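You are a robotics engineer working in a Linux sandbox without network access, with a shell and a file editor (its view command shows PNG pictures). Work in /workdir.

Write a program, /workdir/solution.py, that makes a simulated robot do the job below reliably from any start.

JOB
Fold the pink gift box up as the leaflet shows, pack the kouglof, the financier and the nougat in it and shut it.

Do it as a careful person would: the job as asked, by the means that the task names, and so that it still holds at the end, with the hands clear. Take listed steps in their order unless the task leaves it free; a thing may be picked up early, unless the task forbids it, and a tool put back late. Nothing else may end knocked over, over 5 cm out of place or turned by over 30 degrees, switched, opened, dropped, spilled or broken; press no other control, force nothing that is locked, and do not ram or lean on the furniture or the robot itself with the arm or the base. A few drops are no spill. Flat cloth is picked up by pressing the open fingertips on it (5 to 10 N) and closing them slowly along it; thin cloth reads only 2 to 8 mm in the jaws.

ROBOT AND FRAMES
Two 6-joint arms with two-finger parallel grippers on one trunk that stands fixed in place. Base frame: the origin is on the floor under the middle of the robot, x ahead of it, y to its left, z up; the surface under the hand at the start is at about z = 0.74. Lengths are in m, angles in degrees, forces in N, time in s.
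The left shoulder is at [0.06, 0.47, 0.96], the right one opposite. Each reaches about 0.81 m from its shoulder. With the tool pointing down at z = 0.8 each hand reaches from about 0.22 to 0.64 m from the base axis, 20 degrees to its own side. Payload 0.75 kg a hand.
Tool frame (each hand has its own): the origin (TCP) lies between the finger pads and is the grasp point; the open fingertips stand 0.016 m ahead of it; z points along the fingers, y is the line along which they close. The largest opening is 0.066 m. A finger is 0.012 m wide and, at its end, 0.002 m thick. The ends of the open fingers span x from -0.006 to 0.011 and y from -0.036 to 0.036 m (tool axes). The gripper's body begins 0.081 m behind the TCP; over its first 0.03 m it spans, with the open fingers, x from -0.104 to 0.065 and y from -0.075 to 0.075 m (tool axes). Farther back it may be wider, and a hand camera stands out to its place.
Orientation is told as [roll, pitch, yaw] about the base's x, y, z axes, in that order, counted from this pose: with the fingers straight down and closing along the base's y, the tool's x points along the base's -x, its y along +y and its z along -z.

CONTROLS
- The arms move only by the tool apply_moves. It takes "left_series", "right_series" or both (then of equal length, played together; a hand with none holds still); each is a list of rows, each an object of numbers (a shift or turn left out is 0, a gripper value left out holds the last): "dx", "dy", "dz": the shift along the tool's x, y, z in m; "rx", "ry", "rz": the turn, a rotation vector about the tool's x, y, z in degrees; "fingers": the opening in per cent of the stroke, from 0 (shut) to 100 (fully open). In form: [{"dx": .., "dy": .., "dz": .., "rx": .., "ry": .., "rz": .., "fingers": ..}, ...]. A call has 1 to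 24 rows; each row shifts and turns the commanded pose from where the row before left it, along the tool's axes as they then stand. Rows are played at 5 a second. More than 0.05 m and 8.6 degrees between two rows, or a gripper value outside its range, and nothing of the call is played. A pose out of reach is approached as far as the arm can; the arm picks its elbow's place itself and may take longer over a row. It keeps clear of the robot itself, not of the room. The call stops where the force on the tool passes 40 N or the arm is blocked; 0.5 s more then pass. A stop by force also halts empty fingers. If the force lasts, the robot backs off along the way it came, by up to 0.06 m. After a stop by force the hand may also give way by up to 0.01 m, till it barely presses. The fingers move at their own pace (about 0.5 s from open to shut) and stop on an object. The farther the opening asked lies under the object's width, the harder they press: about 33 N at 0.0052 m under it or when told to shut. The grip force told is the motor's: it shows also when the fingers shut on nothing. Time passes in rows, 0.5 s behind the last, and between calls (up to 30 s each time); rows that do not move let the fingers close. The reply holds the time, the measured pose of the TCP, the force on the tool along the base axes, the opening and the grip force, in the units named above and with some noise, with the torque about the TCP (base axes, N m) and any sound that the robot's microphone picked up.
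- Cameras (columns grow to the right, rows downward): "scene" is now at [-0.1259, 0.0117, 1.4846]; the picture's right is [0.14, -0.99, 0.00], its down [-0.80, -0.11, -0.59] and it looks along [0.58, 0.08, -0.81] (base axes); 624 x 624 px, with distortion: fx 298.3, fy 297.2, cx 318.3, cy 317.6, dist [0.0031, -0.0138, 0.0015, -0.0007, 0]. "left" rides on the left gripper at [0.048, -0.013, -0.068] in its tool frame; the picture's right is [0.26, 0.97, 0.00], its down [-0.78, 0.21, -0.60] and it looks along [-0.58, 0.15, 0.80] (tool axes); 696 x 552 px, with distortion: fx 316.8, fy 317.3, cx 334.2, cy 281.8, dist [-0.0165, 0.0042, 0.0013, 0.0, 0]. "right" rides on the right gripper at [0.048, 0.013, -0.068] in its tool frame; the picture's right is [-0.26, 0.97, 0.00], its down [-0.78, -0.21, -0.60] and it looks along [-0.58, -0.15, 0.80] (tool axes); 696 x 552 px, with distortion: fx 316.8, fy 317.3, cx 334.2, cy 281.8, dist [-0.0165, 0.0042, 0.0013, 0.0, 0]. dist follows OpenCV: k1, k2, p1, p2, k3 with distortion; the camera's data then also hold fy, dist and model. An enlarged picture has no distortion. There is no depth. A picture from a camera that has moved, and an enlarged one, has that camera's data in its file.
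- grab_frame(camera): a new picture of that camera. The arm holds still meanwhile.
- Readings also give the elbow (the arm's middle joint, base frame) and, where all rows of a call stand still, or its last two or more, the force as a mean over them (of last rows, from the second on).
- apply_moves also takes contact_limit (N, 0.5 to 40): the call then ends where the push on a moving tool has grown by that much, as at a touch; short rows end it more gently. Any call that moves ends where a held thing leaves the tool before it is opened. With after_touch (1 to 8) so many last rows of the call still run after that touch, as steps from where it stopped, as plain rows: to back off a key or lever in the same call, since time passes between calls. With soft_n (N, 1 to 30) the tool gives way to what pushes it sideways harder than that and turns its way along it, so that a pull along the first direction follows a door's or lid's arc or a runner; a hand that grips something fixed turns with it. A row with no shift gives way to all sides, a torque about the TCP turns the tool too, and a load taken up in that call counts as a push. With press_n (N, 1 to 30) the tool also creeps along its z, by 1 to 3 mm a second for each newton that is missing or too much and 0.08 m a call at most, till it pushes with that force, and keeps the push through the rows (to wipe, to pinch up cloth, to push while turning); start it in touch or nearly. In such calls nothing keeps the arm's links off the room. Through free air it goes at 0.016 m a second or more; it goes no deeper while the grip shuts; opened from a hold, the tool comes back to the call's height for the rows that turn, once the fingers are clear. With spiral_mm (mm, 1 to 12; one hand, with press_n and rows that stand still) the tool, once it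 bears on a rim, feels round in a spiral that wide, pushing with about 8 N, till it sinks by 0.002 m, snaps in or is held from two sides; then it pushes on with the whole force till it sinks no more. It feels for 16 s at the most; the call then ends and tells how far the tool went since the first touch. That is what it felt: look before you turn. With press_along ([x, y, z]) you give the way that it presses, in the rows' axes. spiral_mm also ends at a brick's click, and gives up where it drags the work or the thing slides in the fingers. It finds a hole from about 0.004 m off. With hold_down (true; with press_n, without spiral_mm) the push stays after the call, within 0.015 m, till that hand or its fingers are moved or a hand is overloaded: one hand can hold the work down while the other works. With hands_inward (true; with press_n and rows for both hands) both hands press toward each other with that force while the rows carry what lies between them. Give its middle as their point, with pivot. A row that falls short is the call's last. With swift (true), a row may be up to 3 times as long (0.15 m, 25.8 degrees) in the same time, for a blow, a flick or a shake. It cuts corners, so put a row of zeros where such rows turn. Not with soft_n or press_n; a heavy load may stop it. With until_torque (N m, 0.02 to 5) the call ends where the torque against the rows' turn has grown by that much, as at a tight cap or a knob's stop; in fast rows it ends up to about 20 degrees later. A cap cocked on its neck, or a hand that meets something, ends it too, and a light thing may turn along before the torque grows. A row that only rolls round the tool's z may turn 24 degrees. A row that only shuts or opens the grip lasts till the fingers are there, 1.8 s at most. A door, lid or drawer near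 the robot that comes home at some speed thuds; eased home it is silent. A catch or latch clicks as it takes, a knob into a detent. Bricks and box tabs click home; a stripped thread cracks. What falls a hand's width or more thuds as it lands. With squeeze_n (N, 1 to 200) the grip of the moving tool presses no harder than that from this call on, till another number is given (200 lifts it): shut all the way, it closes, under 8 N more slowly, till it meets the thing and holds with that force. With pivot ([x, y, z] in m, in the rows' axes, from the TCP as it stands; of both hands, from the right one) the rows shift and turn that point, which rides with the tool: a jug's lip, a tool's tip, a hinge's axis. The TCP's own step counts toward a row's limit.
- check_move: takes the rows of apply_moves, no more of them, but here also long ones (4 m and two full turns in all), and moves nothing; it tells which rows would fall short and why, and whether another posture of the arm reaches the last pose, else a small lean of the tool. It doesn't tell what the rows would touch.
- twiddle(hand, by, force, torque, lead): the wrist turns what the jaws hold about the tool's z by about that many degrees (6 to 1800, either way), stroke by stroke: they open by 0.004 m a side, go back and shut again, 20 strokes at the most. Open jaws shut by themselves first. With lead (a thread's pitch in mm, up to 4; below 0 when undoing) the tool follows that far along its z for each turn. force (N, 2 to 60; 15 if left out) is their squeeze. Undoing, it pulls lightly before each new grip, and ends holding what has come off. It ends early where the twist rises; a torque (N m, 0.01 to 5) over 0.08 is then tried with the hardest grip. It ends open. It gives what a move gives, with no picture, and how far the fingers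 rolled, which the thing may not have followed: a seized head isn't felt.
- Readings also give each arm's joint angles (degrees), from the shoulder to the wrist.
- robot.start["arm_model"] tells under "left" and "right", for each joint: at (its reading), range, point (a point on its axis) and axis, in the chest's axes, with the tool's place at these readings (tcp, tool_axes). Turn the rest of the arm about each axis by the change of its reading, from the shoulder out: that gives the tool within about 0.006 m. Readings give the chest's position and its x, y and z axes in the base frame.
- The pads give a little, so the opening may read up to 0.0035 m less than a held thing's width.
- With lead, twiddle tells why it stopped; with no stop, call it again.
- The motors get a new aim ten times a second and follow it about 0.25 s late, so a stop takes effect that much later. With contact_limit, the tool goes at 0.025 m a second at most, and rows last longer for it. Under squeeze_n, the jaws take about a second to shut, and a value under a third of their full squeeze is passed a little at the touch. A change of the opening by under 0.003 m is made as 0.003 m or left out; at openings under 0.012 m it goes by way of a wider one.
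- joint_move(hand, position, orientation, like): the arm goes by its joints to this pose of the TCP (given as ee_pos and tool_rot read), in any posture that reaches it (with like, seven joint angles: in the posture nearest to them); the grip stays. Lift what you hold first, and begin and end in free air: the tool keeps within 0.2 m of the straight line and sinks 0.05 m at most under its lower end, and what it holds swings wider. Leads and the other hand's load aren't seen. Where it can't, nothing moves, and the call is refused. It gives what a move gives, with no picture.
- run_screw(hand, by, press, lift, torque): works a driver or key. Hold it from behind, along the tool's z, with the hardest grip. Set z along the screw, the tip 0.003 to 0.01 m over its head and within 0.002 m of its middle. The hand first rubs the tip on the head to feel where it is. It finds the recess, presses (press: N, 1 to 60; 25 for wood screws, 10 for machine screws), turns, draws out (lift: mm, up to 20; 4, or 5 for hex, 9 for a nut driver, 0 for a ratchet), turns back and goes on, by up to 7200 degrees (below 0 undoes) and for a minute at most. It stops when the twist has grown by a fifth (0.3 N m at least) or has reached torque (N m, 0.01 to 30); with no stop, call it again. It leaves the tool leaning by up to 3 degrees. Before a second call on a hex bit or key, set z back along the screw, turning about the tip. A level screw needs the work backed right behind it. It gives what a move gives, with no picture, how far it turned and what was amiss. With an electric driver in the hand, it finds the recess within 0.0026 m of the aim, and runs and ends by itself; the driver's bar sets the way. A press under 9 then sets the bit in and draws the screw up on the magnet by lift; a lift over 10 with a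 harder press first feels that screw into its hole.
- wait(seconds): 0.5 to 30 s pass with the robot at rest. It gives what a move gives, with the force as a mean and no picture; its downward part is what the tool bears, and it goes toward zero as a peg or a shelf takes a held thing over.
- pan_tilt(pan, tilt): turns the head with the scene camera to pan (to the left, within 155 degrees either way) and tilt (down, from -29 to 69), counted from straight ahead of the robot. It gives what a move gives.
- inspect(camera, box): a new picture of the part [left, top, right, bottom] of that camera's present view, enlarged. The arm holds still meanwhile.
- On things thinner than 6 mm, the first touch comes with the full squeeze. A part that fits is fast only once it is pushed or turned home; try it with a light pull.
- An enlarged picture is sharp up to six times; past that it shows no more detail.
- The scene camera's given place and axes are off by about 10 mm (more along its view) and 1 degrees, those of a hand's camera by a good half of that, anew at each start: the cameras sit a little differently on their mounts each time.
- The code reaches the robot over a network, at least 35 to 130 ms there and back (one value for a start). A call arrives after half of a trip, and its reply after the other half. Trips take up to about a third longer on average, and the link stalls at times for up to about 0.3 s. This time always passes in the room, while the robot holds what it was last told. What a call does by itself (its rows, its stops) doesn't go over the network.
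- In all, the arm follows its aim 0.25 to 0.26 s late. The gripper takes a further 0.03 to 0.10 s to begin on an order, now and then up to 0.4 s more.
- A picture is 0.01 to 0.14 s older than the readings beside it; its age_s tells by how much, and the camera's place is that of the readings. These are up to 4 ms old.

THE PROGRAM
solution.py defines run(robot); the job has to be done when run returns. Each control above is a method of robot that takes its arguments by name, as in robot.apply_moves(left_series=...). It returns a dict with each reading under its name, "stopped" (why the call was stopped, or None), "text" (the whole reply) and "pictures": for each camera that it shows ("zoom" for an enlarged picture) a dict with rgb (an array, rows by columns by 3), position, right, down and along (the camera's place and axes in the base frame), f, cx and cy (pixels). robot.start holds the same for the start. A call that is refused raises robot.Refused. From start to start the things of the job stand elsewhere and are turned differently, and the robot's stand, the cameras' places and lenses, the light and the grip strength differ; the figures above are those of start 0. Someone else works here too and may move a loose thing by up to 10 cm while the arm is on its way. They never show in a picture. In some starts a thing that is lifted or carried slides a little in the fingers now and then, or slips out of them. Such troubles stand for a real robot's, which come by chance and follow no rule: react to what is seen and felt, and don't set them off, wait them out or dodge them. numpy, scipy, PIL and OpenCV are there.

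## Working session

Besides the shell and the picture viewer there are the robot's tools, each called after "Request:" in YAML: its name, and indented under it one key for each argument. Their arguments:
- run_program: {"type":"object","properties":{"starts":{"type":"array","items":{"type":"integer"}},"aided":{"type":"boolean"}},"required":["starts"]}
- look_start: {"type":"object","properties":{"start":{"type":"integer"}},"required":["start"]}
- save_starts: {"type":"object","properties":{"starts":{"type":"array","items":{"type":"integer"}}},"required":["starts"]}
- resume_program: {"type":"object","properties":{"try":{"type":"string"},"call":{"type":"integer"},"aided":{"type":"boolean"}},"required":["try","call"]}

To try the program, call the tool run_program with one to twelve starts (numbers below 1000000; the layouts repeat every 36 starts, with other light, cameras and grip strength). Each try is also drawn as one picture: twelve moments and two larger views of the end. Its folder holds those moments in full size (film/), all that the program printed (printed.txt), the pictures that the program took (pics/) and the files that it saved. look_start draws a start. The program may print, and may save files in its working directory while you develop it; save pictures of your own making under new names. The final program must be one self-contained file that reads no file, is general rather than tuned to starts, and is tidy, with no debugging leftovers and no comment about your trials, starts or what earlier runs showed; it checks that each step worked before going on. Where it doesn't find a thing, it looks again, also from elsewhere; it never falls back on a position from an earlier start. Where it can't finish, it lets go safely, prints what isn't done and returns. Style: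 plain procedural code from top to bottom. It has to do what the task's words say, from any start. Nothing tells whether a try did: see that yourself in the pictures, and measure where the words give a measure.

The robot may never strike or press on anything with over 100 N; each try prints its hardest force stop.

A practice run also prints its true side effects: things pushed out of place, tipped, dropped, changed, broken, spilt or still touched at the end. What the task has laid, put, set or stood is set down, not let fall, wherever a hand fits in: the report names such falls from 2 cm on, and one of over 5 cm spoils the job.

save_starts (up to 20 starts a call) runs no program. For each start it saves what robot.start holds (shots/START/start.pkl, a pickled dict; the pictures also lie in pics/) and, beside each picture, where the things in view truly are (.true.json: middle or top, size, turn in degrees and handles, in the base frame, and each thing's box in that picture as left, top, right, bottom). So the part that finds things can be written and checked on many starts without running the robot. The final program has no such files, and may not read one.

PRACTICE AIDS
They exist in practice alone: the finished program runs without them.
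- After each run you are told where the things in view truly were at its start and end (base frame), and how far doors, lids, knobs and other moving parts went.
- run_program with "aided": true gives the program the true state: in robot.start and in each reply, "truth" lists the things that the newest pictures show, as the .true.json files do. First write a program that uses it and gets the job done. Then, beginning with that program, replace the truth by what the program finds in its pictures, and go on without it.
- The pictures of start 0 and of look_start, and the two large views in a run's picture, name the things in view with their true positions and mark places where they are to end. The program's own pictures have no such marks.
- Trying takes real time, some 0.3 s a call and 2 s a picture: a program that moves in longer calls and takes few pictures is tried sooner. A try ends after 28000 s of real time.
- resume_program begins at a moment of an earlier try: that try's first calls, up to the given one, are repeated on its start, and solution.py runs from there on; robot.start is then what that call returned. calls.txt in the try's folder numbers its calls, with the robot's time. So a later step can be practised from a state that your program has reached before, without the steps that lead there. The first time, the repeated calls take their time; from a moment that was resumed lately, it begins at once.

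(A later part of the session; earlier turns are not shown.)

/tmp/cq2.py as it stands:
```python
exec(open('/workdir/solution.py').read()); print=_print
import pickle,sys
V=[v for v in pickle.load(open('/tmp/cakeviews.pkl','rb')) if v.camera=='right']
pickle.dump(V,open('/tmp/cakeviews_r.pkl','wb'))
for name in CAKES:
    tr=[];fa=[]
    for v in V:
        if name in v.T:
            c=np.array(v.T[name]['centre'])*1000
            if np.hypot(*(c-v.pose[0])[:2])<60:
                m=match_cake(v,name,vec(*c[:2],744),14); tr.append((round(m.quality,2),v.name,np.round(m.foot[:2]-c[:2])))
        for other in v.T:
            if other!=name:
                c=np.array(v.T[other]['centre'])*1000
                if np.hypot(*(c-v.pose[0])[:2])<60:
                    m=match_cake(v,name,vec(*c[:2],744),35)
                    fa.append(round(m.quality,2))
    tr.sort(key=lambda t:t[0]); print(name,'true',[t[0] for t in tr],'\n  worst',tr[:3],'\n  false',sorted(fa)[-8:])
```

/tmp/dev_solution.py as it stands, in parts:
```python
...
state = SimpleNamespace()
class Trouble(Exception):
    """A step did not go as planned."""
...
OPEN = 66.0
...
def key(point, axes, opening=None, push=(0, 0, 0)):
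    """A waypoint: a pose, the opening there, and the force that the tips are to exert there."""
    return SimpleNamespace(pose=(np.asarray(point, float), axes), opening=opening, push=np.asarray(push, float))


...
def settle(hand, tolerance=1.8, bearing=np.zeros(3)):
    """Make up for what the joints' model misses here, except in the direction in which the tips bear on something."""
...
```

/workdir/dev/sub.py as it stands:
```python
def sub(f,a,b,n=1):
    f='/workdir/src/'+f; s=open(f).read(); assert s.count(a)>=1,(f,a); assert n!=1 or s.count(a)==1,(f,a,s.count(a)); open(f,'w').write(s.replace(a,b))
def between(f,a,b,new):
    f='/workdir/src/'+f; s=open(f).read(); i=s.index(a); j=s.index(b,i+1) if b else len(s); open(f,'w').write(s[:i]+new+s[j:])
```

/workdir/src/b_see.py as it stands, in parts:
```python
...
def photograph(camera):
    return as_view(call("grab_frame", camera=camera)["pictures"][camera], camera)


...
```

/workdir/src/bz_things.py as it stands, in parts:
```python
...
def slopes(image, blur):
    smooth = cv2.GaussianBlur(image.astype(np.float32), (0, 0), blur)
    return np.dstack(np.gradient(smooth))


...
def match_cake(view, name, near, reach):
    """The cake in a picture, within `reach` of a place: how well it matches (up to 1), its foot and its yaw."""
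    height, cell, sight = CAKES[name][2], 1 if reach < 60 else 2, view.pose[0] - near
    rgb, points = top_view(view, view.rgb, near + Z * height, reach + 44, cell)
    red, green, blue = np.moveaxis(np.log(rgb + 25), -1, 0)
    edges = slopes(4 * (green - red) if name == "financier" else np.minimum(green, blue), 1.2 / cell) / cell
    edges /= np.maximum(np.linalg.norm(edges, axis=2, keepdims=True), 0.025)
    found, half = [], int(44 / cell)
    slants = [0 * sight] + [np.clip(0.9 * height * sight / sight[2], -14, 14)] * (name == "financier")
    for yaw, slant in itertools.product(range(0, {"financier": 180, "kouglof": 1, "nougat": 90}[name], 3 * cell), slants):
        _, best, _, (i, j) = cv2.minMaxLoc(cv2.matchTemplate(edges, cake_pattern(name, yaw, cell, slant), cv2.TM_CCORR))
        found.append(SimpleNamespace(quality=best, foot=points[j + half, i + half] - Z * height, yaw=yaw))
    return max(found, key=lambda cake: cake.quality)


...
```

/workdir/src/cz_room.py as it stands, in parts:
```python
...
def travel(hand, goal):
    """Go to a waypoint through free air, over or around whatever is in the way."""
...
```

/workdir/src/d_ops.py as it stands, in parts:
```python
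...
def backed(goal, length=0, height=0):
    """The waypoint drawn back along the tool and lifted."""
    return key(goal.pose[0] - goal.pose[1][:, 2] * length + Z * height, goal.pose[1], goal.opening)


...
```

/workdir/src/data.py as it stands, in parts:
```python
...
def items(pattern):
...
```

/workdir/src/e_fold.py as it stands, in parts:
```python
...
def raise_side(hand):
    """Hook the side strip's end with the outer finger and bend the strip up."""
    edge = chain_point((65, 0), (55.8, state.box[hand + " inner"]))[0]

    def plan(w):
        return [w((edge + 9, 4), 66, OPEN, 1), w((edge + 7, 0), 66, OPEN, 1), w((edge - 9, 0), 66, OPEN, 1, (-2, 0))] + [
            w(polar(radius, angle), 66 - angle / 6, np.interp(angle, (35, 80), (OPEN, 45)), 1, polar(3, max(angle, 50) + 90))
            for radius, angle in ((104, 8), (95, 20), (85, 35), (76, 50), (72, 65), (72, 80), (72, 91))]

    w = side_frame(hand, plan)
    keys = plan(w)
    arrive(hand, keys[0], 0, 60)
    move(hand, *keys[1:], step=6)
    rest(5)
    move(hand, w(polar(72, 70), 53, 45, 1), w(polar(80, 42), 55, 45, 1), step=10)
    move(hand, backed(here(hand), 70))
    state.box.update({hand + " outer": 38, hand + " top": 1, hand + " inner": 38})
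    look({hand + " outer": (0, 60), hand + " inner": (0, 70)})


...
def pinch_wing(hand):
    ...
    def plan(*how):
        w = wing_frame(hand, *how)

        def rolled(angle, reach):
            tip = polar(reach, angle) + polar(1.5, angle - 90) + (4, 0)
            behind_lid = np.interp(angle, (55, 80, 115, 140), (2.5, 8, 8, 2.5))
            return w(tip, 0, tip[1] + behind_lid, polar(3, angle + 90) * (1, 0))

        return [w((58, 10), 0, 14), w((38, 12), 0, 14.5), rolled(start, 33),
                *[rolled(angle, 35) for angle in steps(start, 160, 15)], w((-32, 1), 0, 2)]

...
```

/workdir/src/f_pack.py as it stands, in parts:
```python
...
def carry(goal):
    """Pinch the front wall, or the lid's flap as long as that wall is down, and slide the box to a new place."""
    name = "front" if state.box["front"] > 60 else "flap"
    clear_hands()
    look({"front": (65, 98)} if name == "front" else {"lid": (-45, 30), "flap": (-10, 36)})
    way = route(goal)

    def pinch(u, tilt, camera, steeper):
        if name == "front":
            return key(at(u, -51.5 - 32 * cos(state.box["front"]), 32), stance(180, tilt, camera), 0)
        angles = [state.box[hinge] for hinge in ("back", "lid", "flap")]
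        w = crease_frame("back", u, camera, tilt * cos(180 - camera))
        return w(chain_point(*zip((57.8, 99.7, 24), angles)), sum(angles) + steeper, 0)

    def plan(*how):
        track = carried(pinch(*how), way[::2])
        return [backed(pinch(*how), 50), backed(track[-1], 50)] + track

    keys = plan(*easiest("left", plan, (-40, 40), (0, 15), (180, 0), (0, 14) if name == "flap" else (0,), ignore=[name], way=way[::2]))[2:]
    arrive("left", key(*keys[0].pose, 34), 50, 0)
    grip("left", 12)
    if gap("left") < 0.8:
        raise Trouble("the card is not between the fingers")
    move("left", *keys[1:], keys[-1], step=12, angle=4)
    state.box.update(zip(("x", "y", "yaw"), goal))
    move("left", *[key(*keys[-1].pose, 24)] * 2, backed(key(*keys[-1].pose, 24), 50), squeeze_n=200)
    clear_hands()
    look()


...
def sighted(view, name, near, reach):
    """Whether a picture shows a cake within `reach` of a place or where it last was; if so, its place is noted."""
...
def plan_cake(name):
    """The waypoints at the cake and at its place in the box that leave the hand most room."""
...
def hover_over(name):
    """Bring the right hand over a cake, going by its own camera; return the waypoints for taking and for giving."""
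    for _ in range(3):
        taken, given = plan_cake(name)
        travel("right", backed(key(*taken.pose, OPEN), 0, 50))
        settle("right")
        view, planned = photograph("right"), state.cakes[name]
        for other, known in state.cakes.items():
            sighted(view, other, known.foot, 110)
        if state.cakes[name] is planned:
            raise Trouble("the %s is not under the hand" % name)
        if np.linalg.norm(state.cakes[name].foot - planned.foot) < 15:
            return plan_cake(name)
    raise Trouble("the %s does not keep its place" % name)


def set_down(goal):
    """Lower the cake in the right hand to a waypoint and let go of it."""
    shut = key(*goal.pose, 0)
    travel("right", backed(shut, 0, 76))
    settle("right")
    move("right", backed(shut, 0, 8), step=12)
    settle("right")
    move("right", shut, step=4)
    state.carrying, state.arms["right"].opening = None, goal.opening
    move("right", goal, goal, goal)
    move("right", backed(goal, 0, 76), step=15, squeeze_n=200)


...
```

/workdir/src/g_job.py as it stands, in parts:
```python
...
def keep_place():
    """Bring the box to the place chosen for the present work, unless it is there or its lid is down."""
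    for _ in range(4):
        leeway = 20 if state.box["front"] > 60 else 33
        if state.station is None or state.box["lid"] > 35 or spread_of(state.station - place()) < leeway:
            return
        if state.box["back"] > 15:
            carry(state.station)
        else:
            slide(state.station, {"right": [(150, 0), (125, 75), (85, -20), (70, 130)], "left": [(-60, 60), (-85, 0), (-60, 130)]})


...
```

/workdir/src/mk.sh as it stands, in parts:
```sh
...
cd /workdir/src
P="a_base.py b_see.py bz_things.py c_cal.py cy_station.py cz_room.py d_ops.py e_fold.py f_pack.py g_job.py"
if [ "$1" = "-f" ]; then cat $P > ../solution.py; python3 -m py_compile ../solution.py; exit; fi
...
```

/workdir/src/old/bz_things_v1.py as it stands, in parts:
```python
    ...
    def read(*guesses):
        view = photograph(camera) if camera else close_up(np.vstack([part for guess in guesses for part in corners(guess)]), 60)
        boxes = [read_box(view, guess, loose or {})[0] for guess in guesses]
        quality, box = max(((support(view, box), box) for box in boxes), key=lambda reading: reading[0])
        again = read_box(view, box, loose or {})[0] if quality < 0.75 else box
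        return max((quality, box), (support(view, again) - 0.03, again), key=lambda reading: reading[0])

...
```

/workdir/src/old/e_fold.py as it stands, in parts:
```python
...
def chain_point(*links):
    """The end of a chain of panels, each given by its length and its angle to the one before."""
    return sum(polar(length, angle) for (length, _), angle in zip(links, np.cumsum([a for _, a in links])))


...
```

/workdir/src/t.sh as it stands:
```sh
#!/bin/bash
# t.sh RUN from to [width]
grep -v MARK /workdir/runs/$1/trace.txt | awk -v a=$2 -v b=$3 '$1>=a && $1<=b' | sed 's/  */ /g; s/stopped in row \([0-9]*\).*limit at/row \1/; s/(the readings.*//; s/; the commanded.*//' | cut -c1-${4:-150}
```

```bash
cd /workdir/src; grep -n -B1 -A22 "^def as_view" b_see.py | head -40; cat > /tmp/e1.py <<'EOF'
exec(open('/tmp/sub.py').read())
sub('e_fold.py','''    edge = chain_point((65, 0), (55.8, state.box[hand + " inner"]))[0]

    def plan(w):
        return [w((edge + 9, 4), 66, OPEN, 1), w((edge + 7, 0), 66, OPEN, 1), w((edge - 9, 0), 66, OPEN, 1, (-2, 0))] + [
''','''    edge, height = chain_point((65, 0), (55.8, state.box[hand + " inner"])) * (1, 0.25)

    def plan(w):
        return [w((edge + 9, height + 4), 66, OPEN, 1), w((edge + 7, height), 66, OPEN, 1), w((edge - 9, height), 66, OPEN, 1, (-2, 0))] + [
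''')
sub('e_fold.py','w((-32, 1), 0, 2)]','w((-32, 9.5), 0, 11)]')
sub('f_pack.py','name = "front" if state.box["front"] > 60 else "flap"','name = "front" if "front" in state.standing else "flap"')
sub('g_job.py','leeway = 20 if state.box["front"] > 60 else 33','leeway = 20 if "front" in state.standing else 33')
sub('bz_things.py','''    edges = slopes(4 * (green - red) if name == "financier" else np.minimum(green, blue), 1.2 / cell) / cell
''','''    blur = 2.2 if name == "financier" and sight[2] < 300 else 1.2
    edges = slopes(4 * (green - red) if name == "financier" else np.minimum(green, blue), blur / cell) / cell
''')
between('f_pack.py','    for _ in range(3):\n        taken, given = plan_cake(name)','def set_down','''    for height in (50, 50, 75, 35):
        taken, given = plan_cake(name)
        travel("right", backed(key(*taken.pose, OPEN), 0, height))
        settle("right")
        view, planned = photograph("right"), state.cakes[name]
        for other, known in state.cakes.items():
            sighted(view, other, known.foot, 110)
        if state.cakes[name] is not planned and np.linalg.norm(state.cakes[name].foot - planned.foot) < 15:
            return plan_cake(name)
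    raise Trouble("the %s is not under the hand" % name)


''')
EOF
python3 /tmp/e1.py; python3 exn.py - "D.trace=set(); LAST=99" 111_start39:s9 111_start42:s11 111_start41:s11 111_start45:s11; python3 /tmp/cq2.py | head -3
```

```text
137-
138:def as_view(picture, camera):
139-    """A picture with its lens and told place; for a hand's camera also its place in the tool."""
140-    left, _, right = np.linalg.svd(np.array([picture["right"], picture["down"], picture["along"]]).T)
141-    rgb = cv2.GaussianBlur(picture["rgb"].astype(np.float32), (0, 0), 0.7)
142-    view = SimpleNamespace(camera=camera, rgb=rgb, colours=colour_maps(rgb), told=(1000 * np.array(picture["position"]), left @ right),
143-                           focal=vec(picture["f"], picture.get("fy", picture["f"])),
144-                           centre=vec(picture["cx"], picture["cy"]), dist=picture.get("dist", [0] * 5))
145-    if camera in HANDS:
146-        point, axes = read_pose(camera)
147-        view.joints = read_joints(camera)
148-        view.told = axes.T @ (view.told[0] - point), axes.T @ view.told[1]
149-    view.pose = camera_pose(view)
150-    return view
151-
152-
153-def camera_pose(view, mount=None, offset=None):
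154-    mount = state.mounts[view.camera] if mount is None else mount
155-    point, axes = view.told[0] + view.told[1] @ mount[3:], view.told[1] @ turn(mount[:3], 1)
156-    if view.camera not in HANDS:
157-        return point, axes
158-    tips, tool = forward(view.camera, view.joints + (state.arms[view.camera].offset if offset is None else offset))
159-    return tips + tool @ point, tool @ axes
160-
111_start39 452 759.6
111_start42 590 985.7
111_start41 615 1067.4
111_start45 610 1130.0
financier true [0.76, 0.84, 0.85, 0.86, 0.86, 0.86, 0.87, 0.91, 0.92, 0.92, 0.93, 0.93, 0.93, 0.93, 0.93, 0.93, 0.93, 0.94, 0.94, 0.95, 0.95, 0.96, 0.96, 0.96, 0.96, 0.96, 0.96, 0.96, 0.96, 0.97] 
  worst [(0.76, '099.19#719', array([-2., -2.])), (0.84, '111.37#660', array([ 7., -1.])), (0.85, '111.42#685', array([5., 0.]))] 
  false [0.67, 0.67, 0.68, 0.68, 0.69, 0.69, 0.69, 0.69]
```

Request:
resume_program:
  try: "111_start39"
  call: 452
  aided: true

```text
start 39: the program ran to its end; ended at 1356 s after 352 calls; force stops 0; side effects: none; picture: runs/112_start39/film.png
truly, at the start (base frame, m): pink gift box middle [0.304, 0.18, 0.741], turned -99.0 degrees; kouglof middle [0.383, -0.097, 0.755], turned -81.0 degrees; pink gift box inside top [0.308, 0.18, 0.743], turned -99.0 degrees; financier middle [0.462, -0.085, 0.753], turned -81.0 degrees; nougat middle [0.541, -0.072, 0.754], turned -81.0 degrees; pink gift box back wall middle [0.384, 0.168, 0.741], turned to -0.0 degrees (shut 90.0, open 0.0); pink gift box left back ear middle [0.402, 0.295, 0.741], turned to 0.0 degrees (shut 90.0, open 0.0); pink gift box lid middle [0.462, 0.157, 0.741], turned to -0.0 degrees (shut 90.0, open 0.0); pink gift box left outer wall middle [0.325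, 0.316, 0.741], turned to -0.0 degrees (shut 90.0, open 0.0); pink gift box left lid wing middle [0.48, 0.273, 0.741], turned to 0.0 degrees (shut 90.0, open 0.0); pink gift box right inner wall middle [0.274, -0.019, 0.741], turned to 0.0 degrees (shut 90.0, open 0.0); pink gift box front wall middle [0.225, 0.192, 0.741], turned to 0.0 degrees (shut 90.0, open 0.0); pink gift box left wall top middle [0.33, 0.348, 0.741], turned to -0.0 degrees (shut 90.0, open 0.0); gold cake dish middle [0.462, -0.085, 0.744], turned -81.0 degrees; pink gift box right wall top middle [0.279, 0.012, 0.741], turned to -0.0 degrees (shut 90.0, open 0.0); pink gift box right back ear middle [0.364, 0.043, 0.741], turned to 0.0 degrees (shut 90.0, open 0.0)
truly, at the end (base frame, m): pink gift box middle [0.323, 0.114, 0.741], turned -86.0 degrees; pink gift box left wall top middle [0.315, 0.219, 0.8], turned to 88.6 degrees (shut 90.0, open 0.0); pink gift box left outer wall middle [0.315, 0.223, 0.771], turned to 89.5 degrees (shut 90.0, open 0.0); pink gift box left front ear middle [0.286, 0.217, 0.769], turned to 89.4 degrees (shut 90.0, open 0.0); pink gift box left inner wall middle [0.315, 0.216, 0.771], turned to 90.7 degrees (shut 90.0, open 0.0); pink gift box left lid wing middle [0.317, 0.208, 0.776], turned to 98.6 degrees (shut 90.0, open 0.0); pink gift box lid middle [0.323, 0.114, 0.797], turned to 91.4 degrees (shut 90.0, open 0.0); pink gift box front wall middle [0.271, 0.11, 0.77], turned to 89.1 degrees (shut 90.0, open 0.0); pink gift box tuck flap middle [0.274, 0.111, 0.769], turned to 88.2 degrees (shut 90.0, open 0.0); pink gift box back wall middle [0.374, 0.118, 0.771], turned to 91.3 degrees (shut 90.0, open 0.0); twine spool middle [0.415, -0.34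, 0.757], turned -180.0 degrees; pink gift box right lid wing middle [0.331, 0.021, 0.776], turned to 99.1 degrees (shut 90.0, open 0.0); pink gift box right wall top middle [0.331, 0.01, 0.799], turned to 94.7 degrees (shut 90.0, open 0.0); pink gift box right inner wall middle [0.331, 0.013, 0.771], turned to 84.6 degrees (shut 90.0, open 0.0); pink gift box right front ear middle [0.302, 0.007, 0.769], turned to 89.4 degrees (shut 90.0, open 0.0); pink gift box right outer wall middle [0.332, 0.006, 0.771], turned to 89.6 degrees (shut 90.0, open 0.0)
truly, parts that move: pink gift box back wall turns from 90 (shut) to 0 (open) degrees: -0 at the start, -0 to 153.9 on the way, 91.3 at the end; pink gift box left back ear turns from 90 (shut) to 0 (open) degrees: 0 at the start, -55.1 to 147.2 on the way, 89.5 at the end; pink gift box lid turns from 90 (shut) to 0 (open) degrees: -0 at the start, -47.9 to 91.4 on the way, 91.4 at the end; pink gift box left outer wall turns from 90 (shut) to 0 (open) degrees: -0 at the start, -0.1 to 90.5 on the way, 89.5 at the end; pink gift box left lid wing turns from 90 (shut) to 0 (open) degrees: 0 at the start, 0 to 166.1 on the way, 98.6 at the end; pink gift box right inner wall turns from 90 (shut) to 0 (open) degrees: 0 at the start, -22.9 to 107.4 on the way, 84.6 at the end; pink gift box front wall turns from 90 (shut) to 0 (open) degrees: 0 at the start, 0 to 148.4 on the way, 89.1 at the end; pink gift box left wall top turns from 90 (shut) to 0 (open) degrees: -0 at the start, -0.4 to 98.1 on the way, 88.6 at the end
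#804 END 1353.3 real 1572
```

Request:
resume_program:
  try: "111_start42"
  call: 590
  aided: true

```text
start 42: the program ran to its end; ended at 1388 s after 244 calls; force stops 0; side effects: none; picture: runs/113_start42/film.png
truly, at the start (base frame, m): pink gift box middle [0.376, 0.142, 0.741], turned -71.0 degrees; kouglof middle [0.492, -0.235, 0.755], turned 97.0 degrees; pink gift box inside top [0.38, 0.143, 0.743], turned -71.0 degrees; financier middle [0.412, -0.244, 0.753], turned 97.0 degrees; nougat middle [0.333, -0.254, 0.754], turned 97.0 degrees; gold cake dish middle [0.412, -0.244, 0.744], turned 97.0 degrees; pink gift box right inner wall middle [0.442, -0.048, 0.741], turned to 0.0 degrees (shut 90.0, open 0.0); twine spool middle [0.415, -0.44, 0.757], turned 180.0 degrees; pink gift box right wall top middle [0.432, -0.018, 0.741], turned to -0.0 degrees (shut 90.0, open 0.0); pink gift box front wall middle [0.3, 0.116, 0.741], turned to 0.0 degrees (shut 90.0, open 0.0); twine spool middle [0.535, -0.44, 0.757], turned 180.0 degrees; pink gift box right front ear middle [0.343, -0.004, 0.741], turned to -0.0 degrees (shut 90.0, open 0.0); pink gift box right outer wall middle [0.421, 0.012, 0.741], turned to -0.0 degrees (shut 90.0, open 0.0); pink gift box left front ear middle [0.259, 0.236, 0.741], turned to -0.0 degrees (shut 90.0, open 0.0); pink gift box right back ear middle [0.492, 0.048, 0.741], turned to 0.0 degrees (shut 90.0, open 0.0); pink gift box back wall middle [0.452, 0.169, 0.741], turned to -0.0 degrees (shut 90.0, open 0.0)
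truly, at the end (base frame, m): pink gift box middle [0.319, 0.102, 0.741], turned -84.0 degrees; pink gift box left wall top middle [0.307, 0.206, 0.8], turned to 88.5 degrees (shut 90.0, open 0.0); pink gift box left outer wall middle [0.307, 0.21, 0.771], turned to 89.5 degrees (shut 90.0, open 0.0); pink gift box left front ear middle [0.278, 0.203, 0.769], turned to 89.4 degrees (shut 90.0, open 0.0); pink gift box left inner wall middle [0.308, 0.203, 0.772], turned to 90.8 degrees (shut 90.0, open 0.0); pink gift box left lid wing middle [0.31, 0.195, 0.776], turned to 97.9 degrees (shut 90.0, open 0.0); pink gift box lid middle [0.32, 0.102, 0.797], turned to 91.4 degrees (shut 90.0, open 0.0); pink gift box front wall middle [0.268, 0.096, 0.77], turned to 89.2 degrees (shut 90.0, open 0.0); pink gift box tuck flap middle [0.271, 0.096, 0.769], turned to 88.1 degrees (shut 90.0, open 0.0); pink gift box back wall middle [0.37, 0.107, 0.771], turned to 91.2 degrees (shut 90.0, open 0.0); twine spool middle [0.415, -0.44, 0.757], turned 180.0 degrees; slate platter middle [0.485, 0.52, 0.743], turned -90.0 degrees; pink gift box right lid wing middle [0.331, 0.009, 0.776], turned to 98.9 degrees (shut 90.0, open 0.0); pink gift box right wall top middle [0.331, -0.003, 0.799], turned to 94.7 degrees (shut 90.0, open 0.0); pink gift box right inner wall middle [0.331, 0.001, 0.771], turned to 84.5 degrees (shut 90.0, open 0.0); pink gift box right front ear middle [0.302, -0.006, 0.769], turned to 89.4 degrees (shut 90.0, open 0.0)
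truly, parts that move: pink gift box right inner wall turns from 90 (shut) to 0 (open) degrees: 0 at the start, 0 to 109.5 on the way, 84.5 at the end; pink gift box right wall top turns from 90 (shut) to 0 (open) degrees: -0 at the start, -0.2 to 95.2 on the way, 94.7 at the end; pink gift box front wall turns from 90 (shut) to 0 (open) degrees: 0 at the start, 0 to 148.4 on the way, 89.2 at the end; pink gift box right front ear turns from 90 (shut) to 0 (open) degrees: -0 at the start, -27.8 to 149 on the way, 89.4 at the end; pink gift box right outer wall turns from 90 (shut) to 0 (open) degrees: -0 at the start, -0.1 to 91 on the way, 89.6 at the end; pink gift box left front ear turns from 90 (shut) to 0 (open) degrees: -0 at the start, -27.8 to 147 on the way, 89.4 at the end; pink gift box right back ear turns from 90 (shut) to 0 (open) degrees: 0 at the start, -36.6 to 146.1 on the way, 89.5 at the end; pink gift box back wall turns from 90 (shut) to 0 (open) degrees: -0 at the start, -0 to 149 on the way, 91.2 at the end
#834 END 1386.0 real 1695
```

```bash
cd /workdir/src; python3 sum.py 112 113 | cut -c1-400; for r in 112_start39 113_start42; do ./t.sh $r 0 2000 150 | grep -A3 "pinch_wing\|raise_side" | grep "peak\|look"; done
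```

```text
start39 carry*3 | 549:lt 36!56,li 45!26; 605:STOP(left); 749:STOP(left); 804:0.67
start42 carry*2 | 596:STOP(left); 774:STOP(left); 776:STOP(left); 834:0.68
 510 peak (326 109 -97) lo 65 lt 11 li 83 l[-87 -6 90 e 3 0 2 F -1 -2 2 g45] r[30 0 3 e 1 0 1 F -2 1 24 g0]
 513 look (326 109 -97) lt 1 li 48 | q 0.97 
 583 peak (325 106 -97) lid -26 lw 166 l[-68 75 113 e -3 2 -1 F -2 -3 2 g10] r[49 -4 4 e 0 1 2 F -2 0 23 g0]
 585 look (325 106 -97) lw 99 | q 0.96 
 620 peak (323 103 -97) lid -27 rw 167 l[-19 -9 4 e -0 -1 1 F 3 3 12 g0] r[66 76 116 e 1 3 2 F 3 -1 2 g11]
 622 look (323 103 -97) rw 99 | q 0.95 
 608 peak (329 104 -96) lid -24 lw 165 l[-68 73 114 e -2 3 -1 F -2 -3 1 g11] r[49 -5 6 e 1 -0 3 F -2 1 12 g0]
 610 look (329 104 -96) lw 98 | q 0.94 
 646 peak (328 105 -96) lid -23 rw 167 l[-18 -7 3 e 1 0 1 F 3 4 21 g0] r[67 73 117 e 2 3 1 F 3 -2 2 g11]
 648 look (328 105 -96) rw 99 | q 0.94 
```

```bash
cd /workdir/src; sed -i 's/w((-32, 9.5), 0, 11)\]/w((-32, 11), 0, 12.5)]/' e_fold.py; sed -n 1,260p a_base.py; sed -n 306,323p a_base.py
```

```text
"""Fold the pink gift box, pack the three cakes in it and shut it.

Lengths are in mm, angles in degrees, forces in N.  A pose is a pair: the point
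midway between the fingertips, and the tool's axes as the columns of a matrix.
The box frame has u to the right along the box, v toward the lid and z up.
"""
import contextlib
import itertools
import math
import re
from types import SimpleNamespace

import cv2
import numpy as np
from scipy.optimize import least_squares
from scipy.spatial import cKDTree
from scipy.spatial.transform import Rotation

X, Y, Z = np.eye(3)
HANDS = {"left": 1, "right": -1}
TABLE = 740.0
CARD = 3.0

state = SimpleNamespace()


class Trouble(Exception):
    """A step did not go as planned."""


# ---------------------------------------------------------------- geometry

def vec(*values):
    return np.array(values, float)


def unit(v):
    return np.asarray(v, float) / np.linalg.norm(v)


def sin(angle):
    return math.sin(math.radians(angle))


def cos(angle):
    return math.cos(math.radians(angle))


def wrap(angle, period=360):
    return (angle + period / 2) % period - period / 2


def turn(axis, angle):
    """Rotation about a unit axis."""
    return cv2.Rodrigues(np.asarray(axis, float) * math.radians(angle))[0]


def rotation_vector(matrix):
    return Rotation.from_matrix(matrix).as_rotvec(degrees=True)


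def tool_axes(shaft, closing):
    """Tool axes for a hand that stands along `shaft` from its tips and closes along `closing`."""
    z = -unit(shaft)
    y = unit(closing - z * (closing @ z))
    return np.column_stack([np.cross(y, z), y, z])


def direction(azimuth, tilt):
    """Unit vector that leans by `tilt` from the vertical toward `azimuth`."""
    return vec(sin(tilt) * cos(azimuth), sin(tilt) * sin(azimuth), cos(tilt))


# ---------------------------------------------------------------- arm model

UPPER_ARM, ELBOW_SET, FOREARM = math.hypot(300, 60), math.degrees(math.atan2(60, 300)), 300.0
WRIST_TO_TIPS = vec(3.5, 0, 215.7)
TCP_TO_TIPS = vec(3.5, 0, 16)
FLANGE = np.array([[0, 0, 1.0], [0, 1, 0], [-1, 0, 0]])
TOOL_DOWN = np.diag([-1.0, 1, -1])
JOINT_LOW = vec(-170, -100, 8, -165, 4, -172)
JOINT_HIGH = vec(170, 68, 172, 165, 123, 172)
STIFFNESS = vec(1500, 5300, 3500, 1000, 1200, 500)  # N mm per degree
FRICTION = vec(0.25, 0.66, 0.43, 0.15, 0.15, 0.3)   # degrees by which a moving joint trails
DROOP = vec(0, 2.3, 1.7, 3.3, 3.2, 0) / 1000        # degrees by which a joint sinks per mm of lever to the hand
OPEN = 66.0


def shoulder(hand):
    return vec(60, 470 * HANDS[hand], 960)


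def chain(hand, q):
    """Pose of the tool, and a point on and the direction of each joint's axis."""
    side, base = HANDS[hand], shoulder(hand)
    waist = turn(Z, -side * q[0])
    elbow = base + waist @ turn(Y, q[1] + ELBOW_SET) @ Z * UPPER_ARM
    forearm = waist @ turn(Y, q[1] + q[2] - 90)
    wrist = elbow + forearm[:, 0] * FOREARM
    rolled = forearm @ turn(X, -side * q[3])
    bent = rolled @ turn(Y, q[4])
    axes = bent @ turn(X, -side * q[5]) @ FLANGE
    pivots = np.array([base, base, elbow, wrist, wrist, wrist])
    lines = np.array([-side * Z, waist[:, 1], waist[:, 1], -side * forearm[:, 0], rolled[:, 1], -side * bent[:, 0]])
    return (wrist + axes @ WRIST_TO_TIPS, axes), pivots, lines


def forward(hand, q):
    return chain(hand, q)[0]


def inverse(hand, pose):
    """Joint angles for a pose; NaN where the arm is too short."""
    side = HANDS[hand]
    wrist = pose[0] - pose[1] @ WRIST_TO_TIPS - shoulder(hand)
    cosine = (wrist @ wrist - UPPER_ARM ** 2 - FOREARM ** 2) / (2 * UPPER_ARM * FOREARM)
    if cosine > 1:
        return np.full(6, np.nan)
    azimuth, bend = math.degrees(math.atan2(wrist[1], wrist[0])), math.degrees(math.acos(cosine))
    lean = math.degrees(math.atan2(math.hypot(*wrist[:2]), wrist[2])
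                        - math.atan2(FOREARM * sin(bend), UPPER_ARM + FOREARM * cosine))
    m = (turn(Z, azimuth) @ turn(Y, lean + bend - 90)).T @ pose[1] @ FLANGE.T
    roll, pitch, spin = np.degrees([math.atan2(m[1, 0], -m[2, 0]), math.acos(np.clip(m[0, 0], -1, 1)),
                                    math.atan2(m[0, 1], m[0, 2])])
    return vec(-side * azimuth, lean - ELBOW_SET, bend + ELBOW_SET, -side * roll, pitch, -side * spin)


def deflection(hand, q, push):
    """By how much each joint's command has to lead for the hand to bear its own weight and to exert a force."""
    (point, axes), pivots, lines = chain(hand, q)
    return (DROOP * np.cross(lines, point - 140 * axes[:, 2] - pivots)[:, 2]
            + np.cross(lines, point - pivots) @ push / STIFFNESS)


def reachable(hand, pose, margin=0.0):
    q = inverse(hand, pose) - state.arms[hand].offset
    return bool(np.all((q > JOINT_LOW + margin) & (q < JOINT_HIGH - margin)))


# ---------------------------------------------------------------- motion

def call(name, **arguments):
    reply = getattr(state.robot, name)(**arguments)
    if "left_ee_pos" in reply:
        state.reading = reply
    state.clicks += bool(re.search(r"heard:.*click", reply["text"]))
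    if state.carrying and (gap("right") < state.carrying.width - 8 or "held thing left" in (reply.get("stopped") or "")):
        state.carrying = None
        resume_from_here("right")
        raise Trouble("the cake has slipped out of the fingers")
    return reply


def read_pose(hand):
    axes = Rotation.from_euler("xyz", state.reading[hand + "_tool_rot"], degrees=True).as_matrix() @ TOOL_DOWN
    return 1000 * np.array(state.reading[hand + "_ee_pos"]) + axes @ TCP_TO_TIPS, axes


def read_joints(hand):
    return inverse(hand, read_pose(hand))


def actual(hand):
    """Where the tool really is: the readings corrected by the calibration."""
    return forward(hand, read_joints(hand) + state.arms[hand].offset)


def force(hand):
    return np.array(state.reading[hand + "_ft_force"])


def gap(hand):
    return 1000 * state.reading[hand + "_finger_gap"]


def resume_from_here(hand):
    """Take the arm's present pose as its aim.

    offset: true minus read joint angles; sag: what the joints' model misses; way: each joint's last direction.
    """
    arm, read = state.arms[hand], read_joints(hand)
    arm.push, arm.sag, arm.way = np.zeros(3), np.zeros(6), np.zeros(6)
    lead = deflection(hand, read, arm.push) * (hand not in state.holds)
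    arm.command, arm.aim, arm.joints = forward(hand, read + lead), actual(hand), read + arm.offset + lead


def key(point, axes, opening=None, push=(0, 0, 0)):
    """A waypoint: a pose, the opening there, and the force that the tips are to exert there."""
    return SimpleNamespace(pose=(np.asarray(point, float), axes), opening=opening, push=np.asarray(push, float))


def between(a, b, share):
    twist = rotation_vector(a[1].T @ b[1])
    return a[0] + (b[0] - a[0]) * share, a[1] @ turn(twist, share)


def distance(a, b, step, angle):
    """The number of rows that it takes from pose a to pose b."""
    return max(np.linalg.norm(b[0] - a[0]) / step, np.linalg.norm(rotation_vector(a[1].T @ b[1])) / angle)


def interpolate(hand, keys, step, angle):
    arm = state.arms[hand]
    last, rows = key(*arm.aim, arm.opening, arm.push), []
    for k in keys:
        opening = last.opening if k.opening is None else k.opening
        count = max(1, math.ceil(max(distance(last.pose, k.pose, step, angle), abs(opening - last.opening) / 25,
                                     np.linalg.norm(k.push - last.push) / 5) - 1e-6))
        for share in np.arange(1, count + 1) / count:
            rows.append(key(*between(last.pose, k.pose, share), last.opening + (opening - last.opening) * share,
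                            last.push + (k.push - last.push) * share))
        last = rows[-1]
    return rows


def compensate(hand, row):
    """The pose to command so that the soft, sticky joints come to this row and exert its force."""
    arm = state.arms[hand]
    if not reachable(hand, row.pose):
        raise Trouble("the %s arm does not reach %s" % (hand, np.round(row.pose[0])))
    q = inverse(hand, row.pose)
    q = q + deflection(hand, q, row.push) - arm.sag
    arm.way = np.clip(arm.way + (q - arm.joints) / 0.06, -1, 1)
    arm.joints, arm.aim, arm.push, arm.opening = q, row.pose, row.push, row.opening
    return forward(hand, q - arm.offset + arm.way * FRICTION)


def series(hand, commands):
    arm, rows = state.arms[hand], []
    for (point, axes), opening in commands:
        start, frame = arm.command
        shift = frame.T @ (point - start - (axes - frame) @ TCP_TO_TIPS) / 1000
        values = [*shift, *rotation_vector(frame.T @ axes), np.clip(100 * opening / OPEN, 0, 100)]
        rows.append(dict(zip(("dx", "dy", "dz", "rx", "ry", "rz", "fingers"), map(float, values))))
        arm.command = point, axes
    return rows


def in_short_steps(commands):
    """The commands, each a pose and an opening for each hand, with more between those that lie too far apart."""
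    last, result = {hand: state.arms[hand].command for hand in commands[0]}, []
    for command in commands:
        parts = max(1, math.ceil(max(distance(last[hand], pose, 46, 8.2) for hand, (pose, _) in command.items())))
        result += [{hand: (between(last[hand], pose, part / parts), opening) for hand, (pose, opening) in command.items()}
                   for part in range(1, parts + 1)]
        last = {hand: pose for hand, (pose, _) in command.items()}
    return result


def anchor(hand):
    """Give the command anew as an absolute pose, since the robot changes it at a stop or near its own body."""
    arm = state.arms[hand]
    if distance(actual(hand), arm.aim, 9, 3) > 1:
        resume_from_here(hand)
    point, axes = arm.command
    with contextlib.suppress(state.robot.Refused):
        call("joint_move", hand=hand, position=((point - axes @ TCP_TO_TIPS) / 1000).tolist(), like=state.reading[hand + "_joint angles"],
             orientation=Rotation.from_matrix(axes @ TOOL_DOWN).as_euler("xyz", degrees=True).tolist())




def swing(hand, goal):
    if not reachable(hand, goal.pose):
        raise Trouble("the %s arm does not reach %s" % (hand, np.round(goal.pose[0])))
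    return joint_rows(hand, here(hand), goal) or [goal]


def settle(hand, tolerance=1.8, bearing=np.zeros(3)):
    """Make up for what the joints' model misses here, except in the direction in which the tips bear on something."""
    arm = state.arms[hand]
    for _ in range(3):
        point, axes = actual(hand)
        point = point - bearing * ((point - arm.aim[0]) @ bearing)
        if np.linalg.norm(point - arm.aim[0]) < tolerance:
            return
        arm.sag = arm.sag + 0.7 * (inverse(hand, (point, axes)) - inverse(hand, arm.aim))
        play({hand: [key(*arm.aim, arm.opening, arm.push)] * 2})
```

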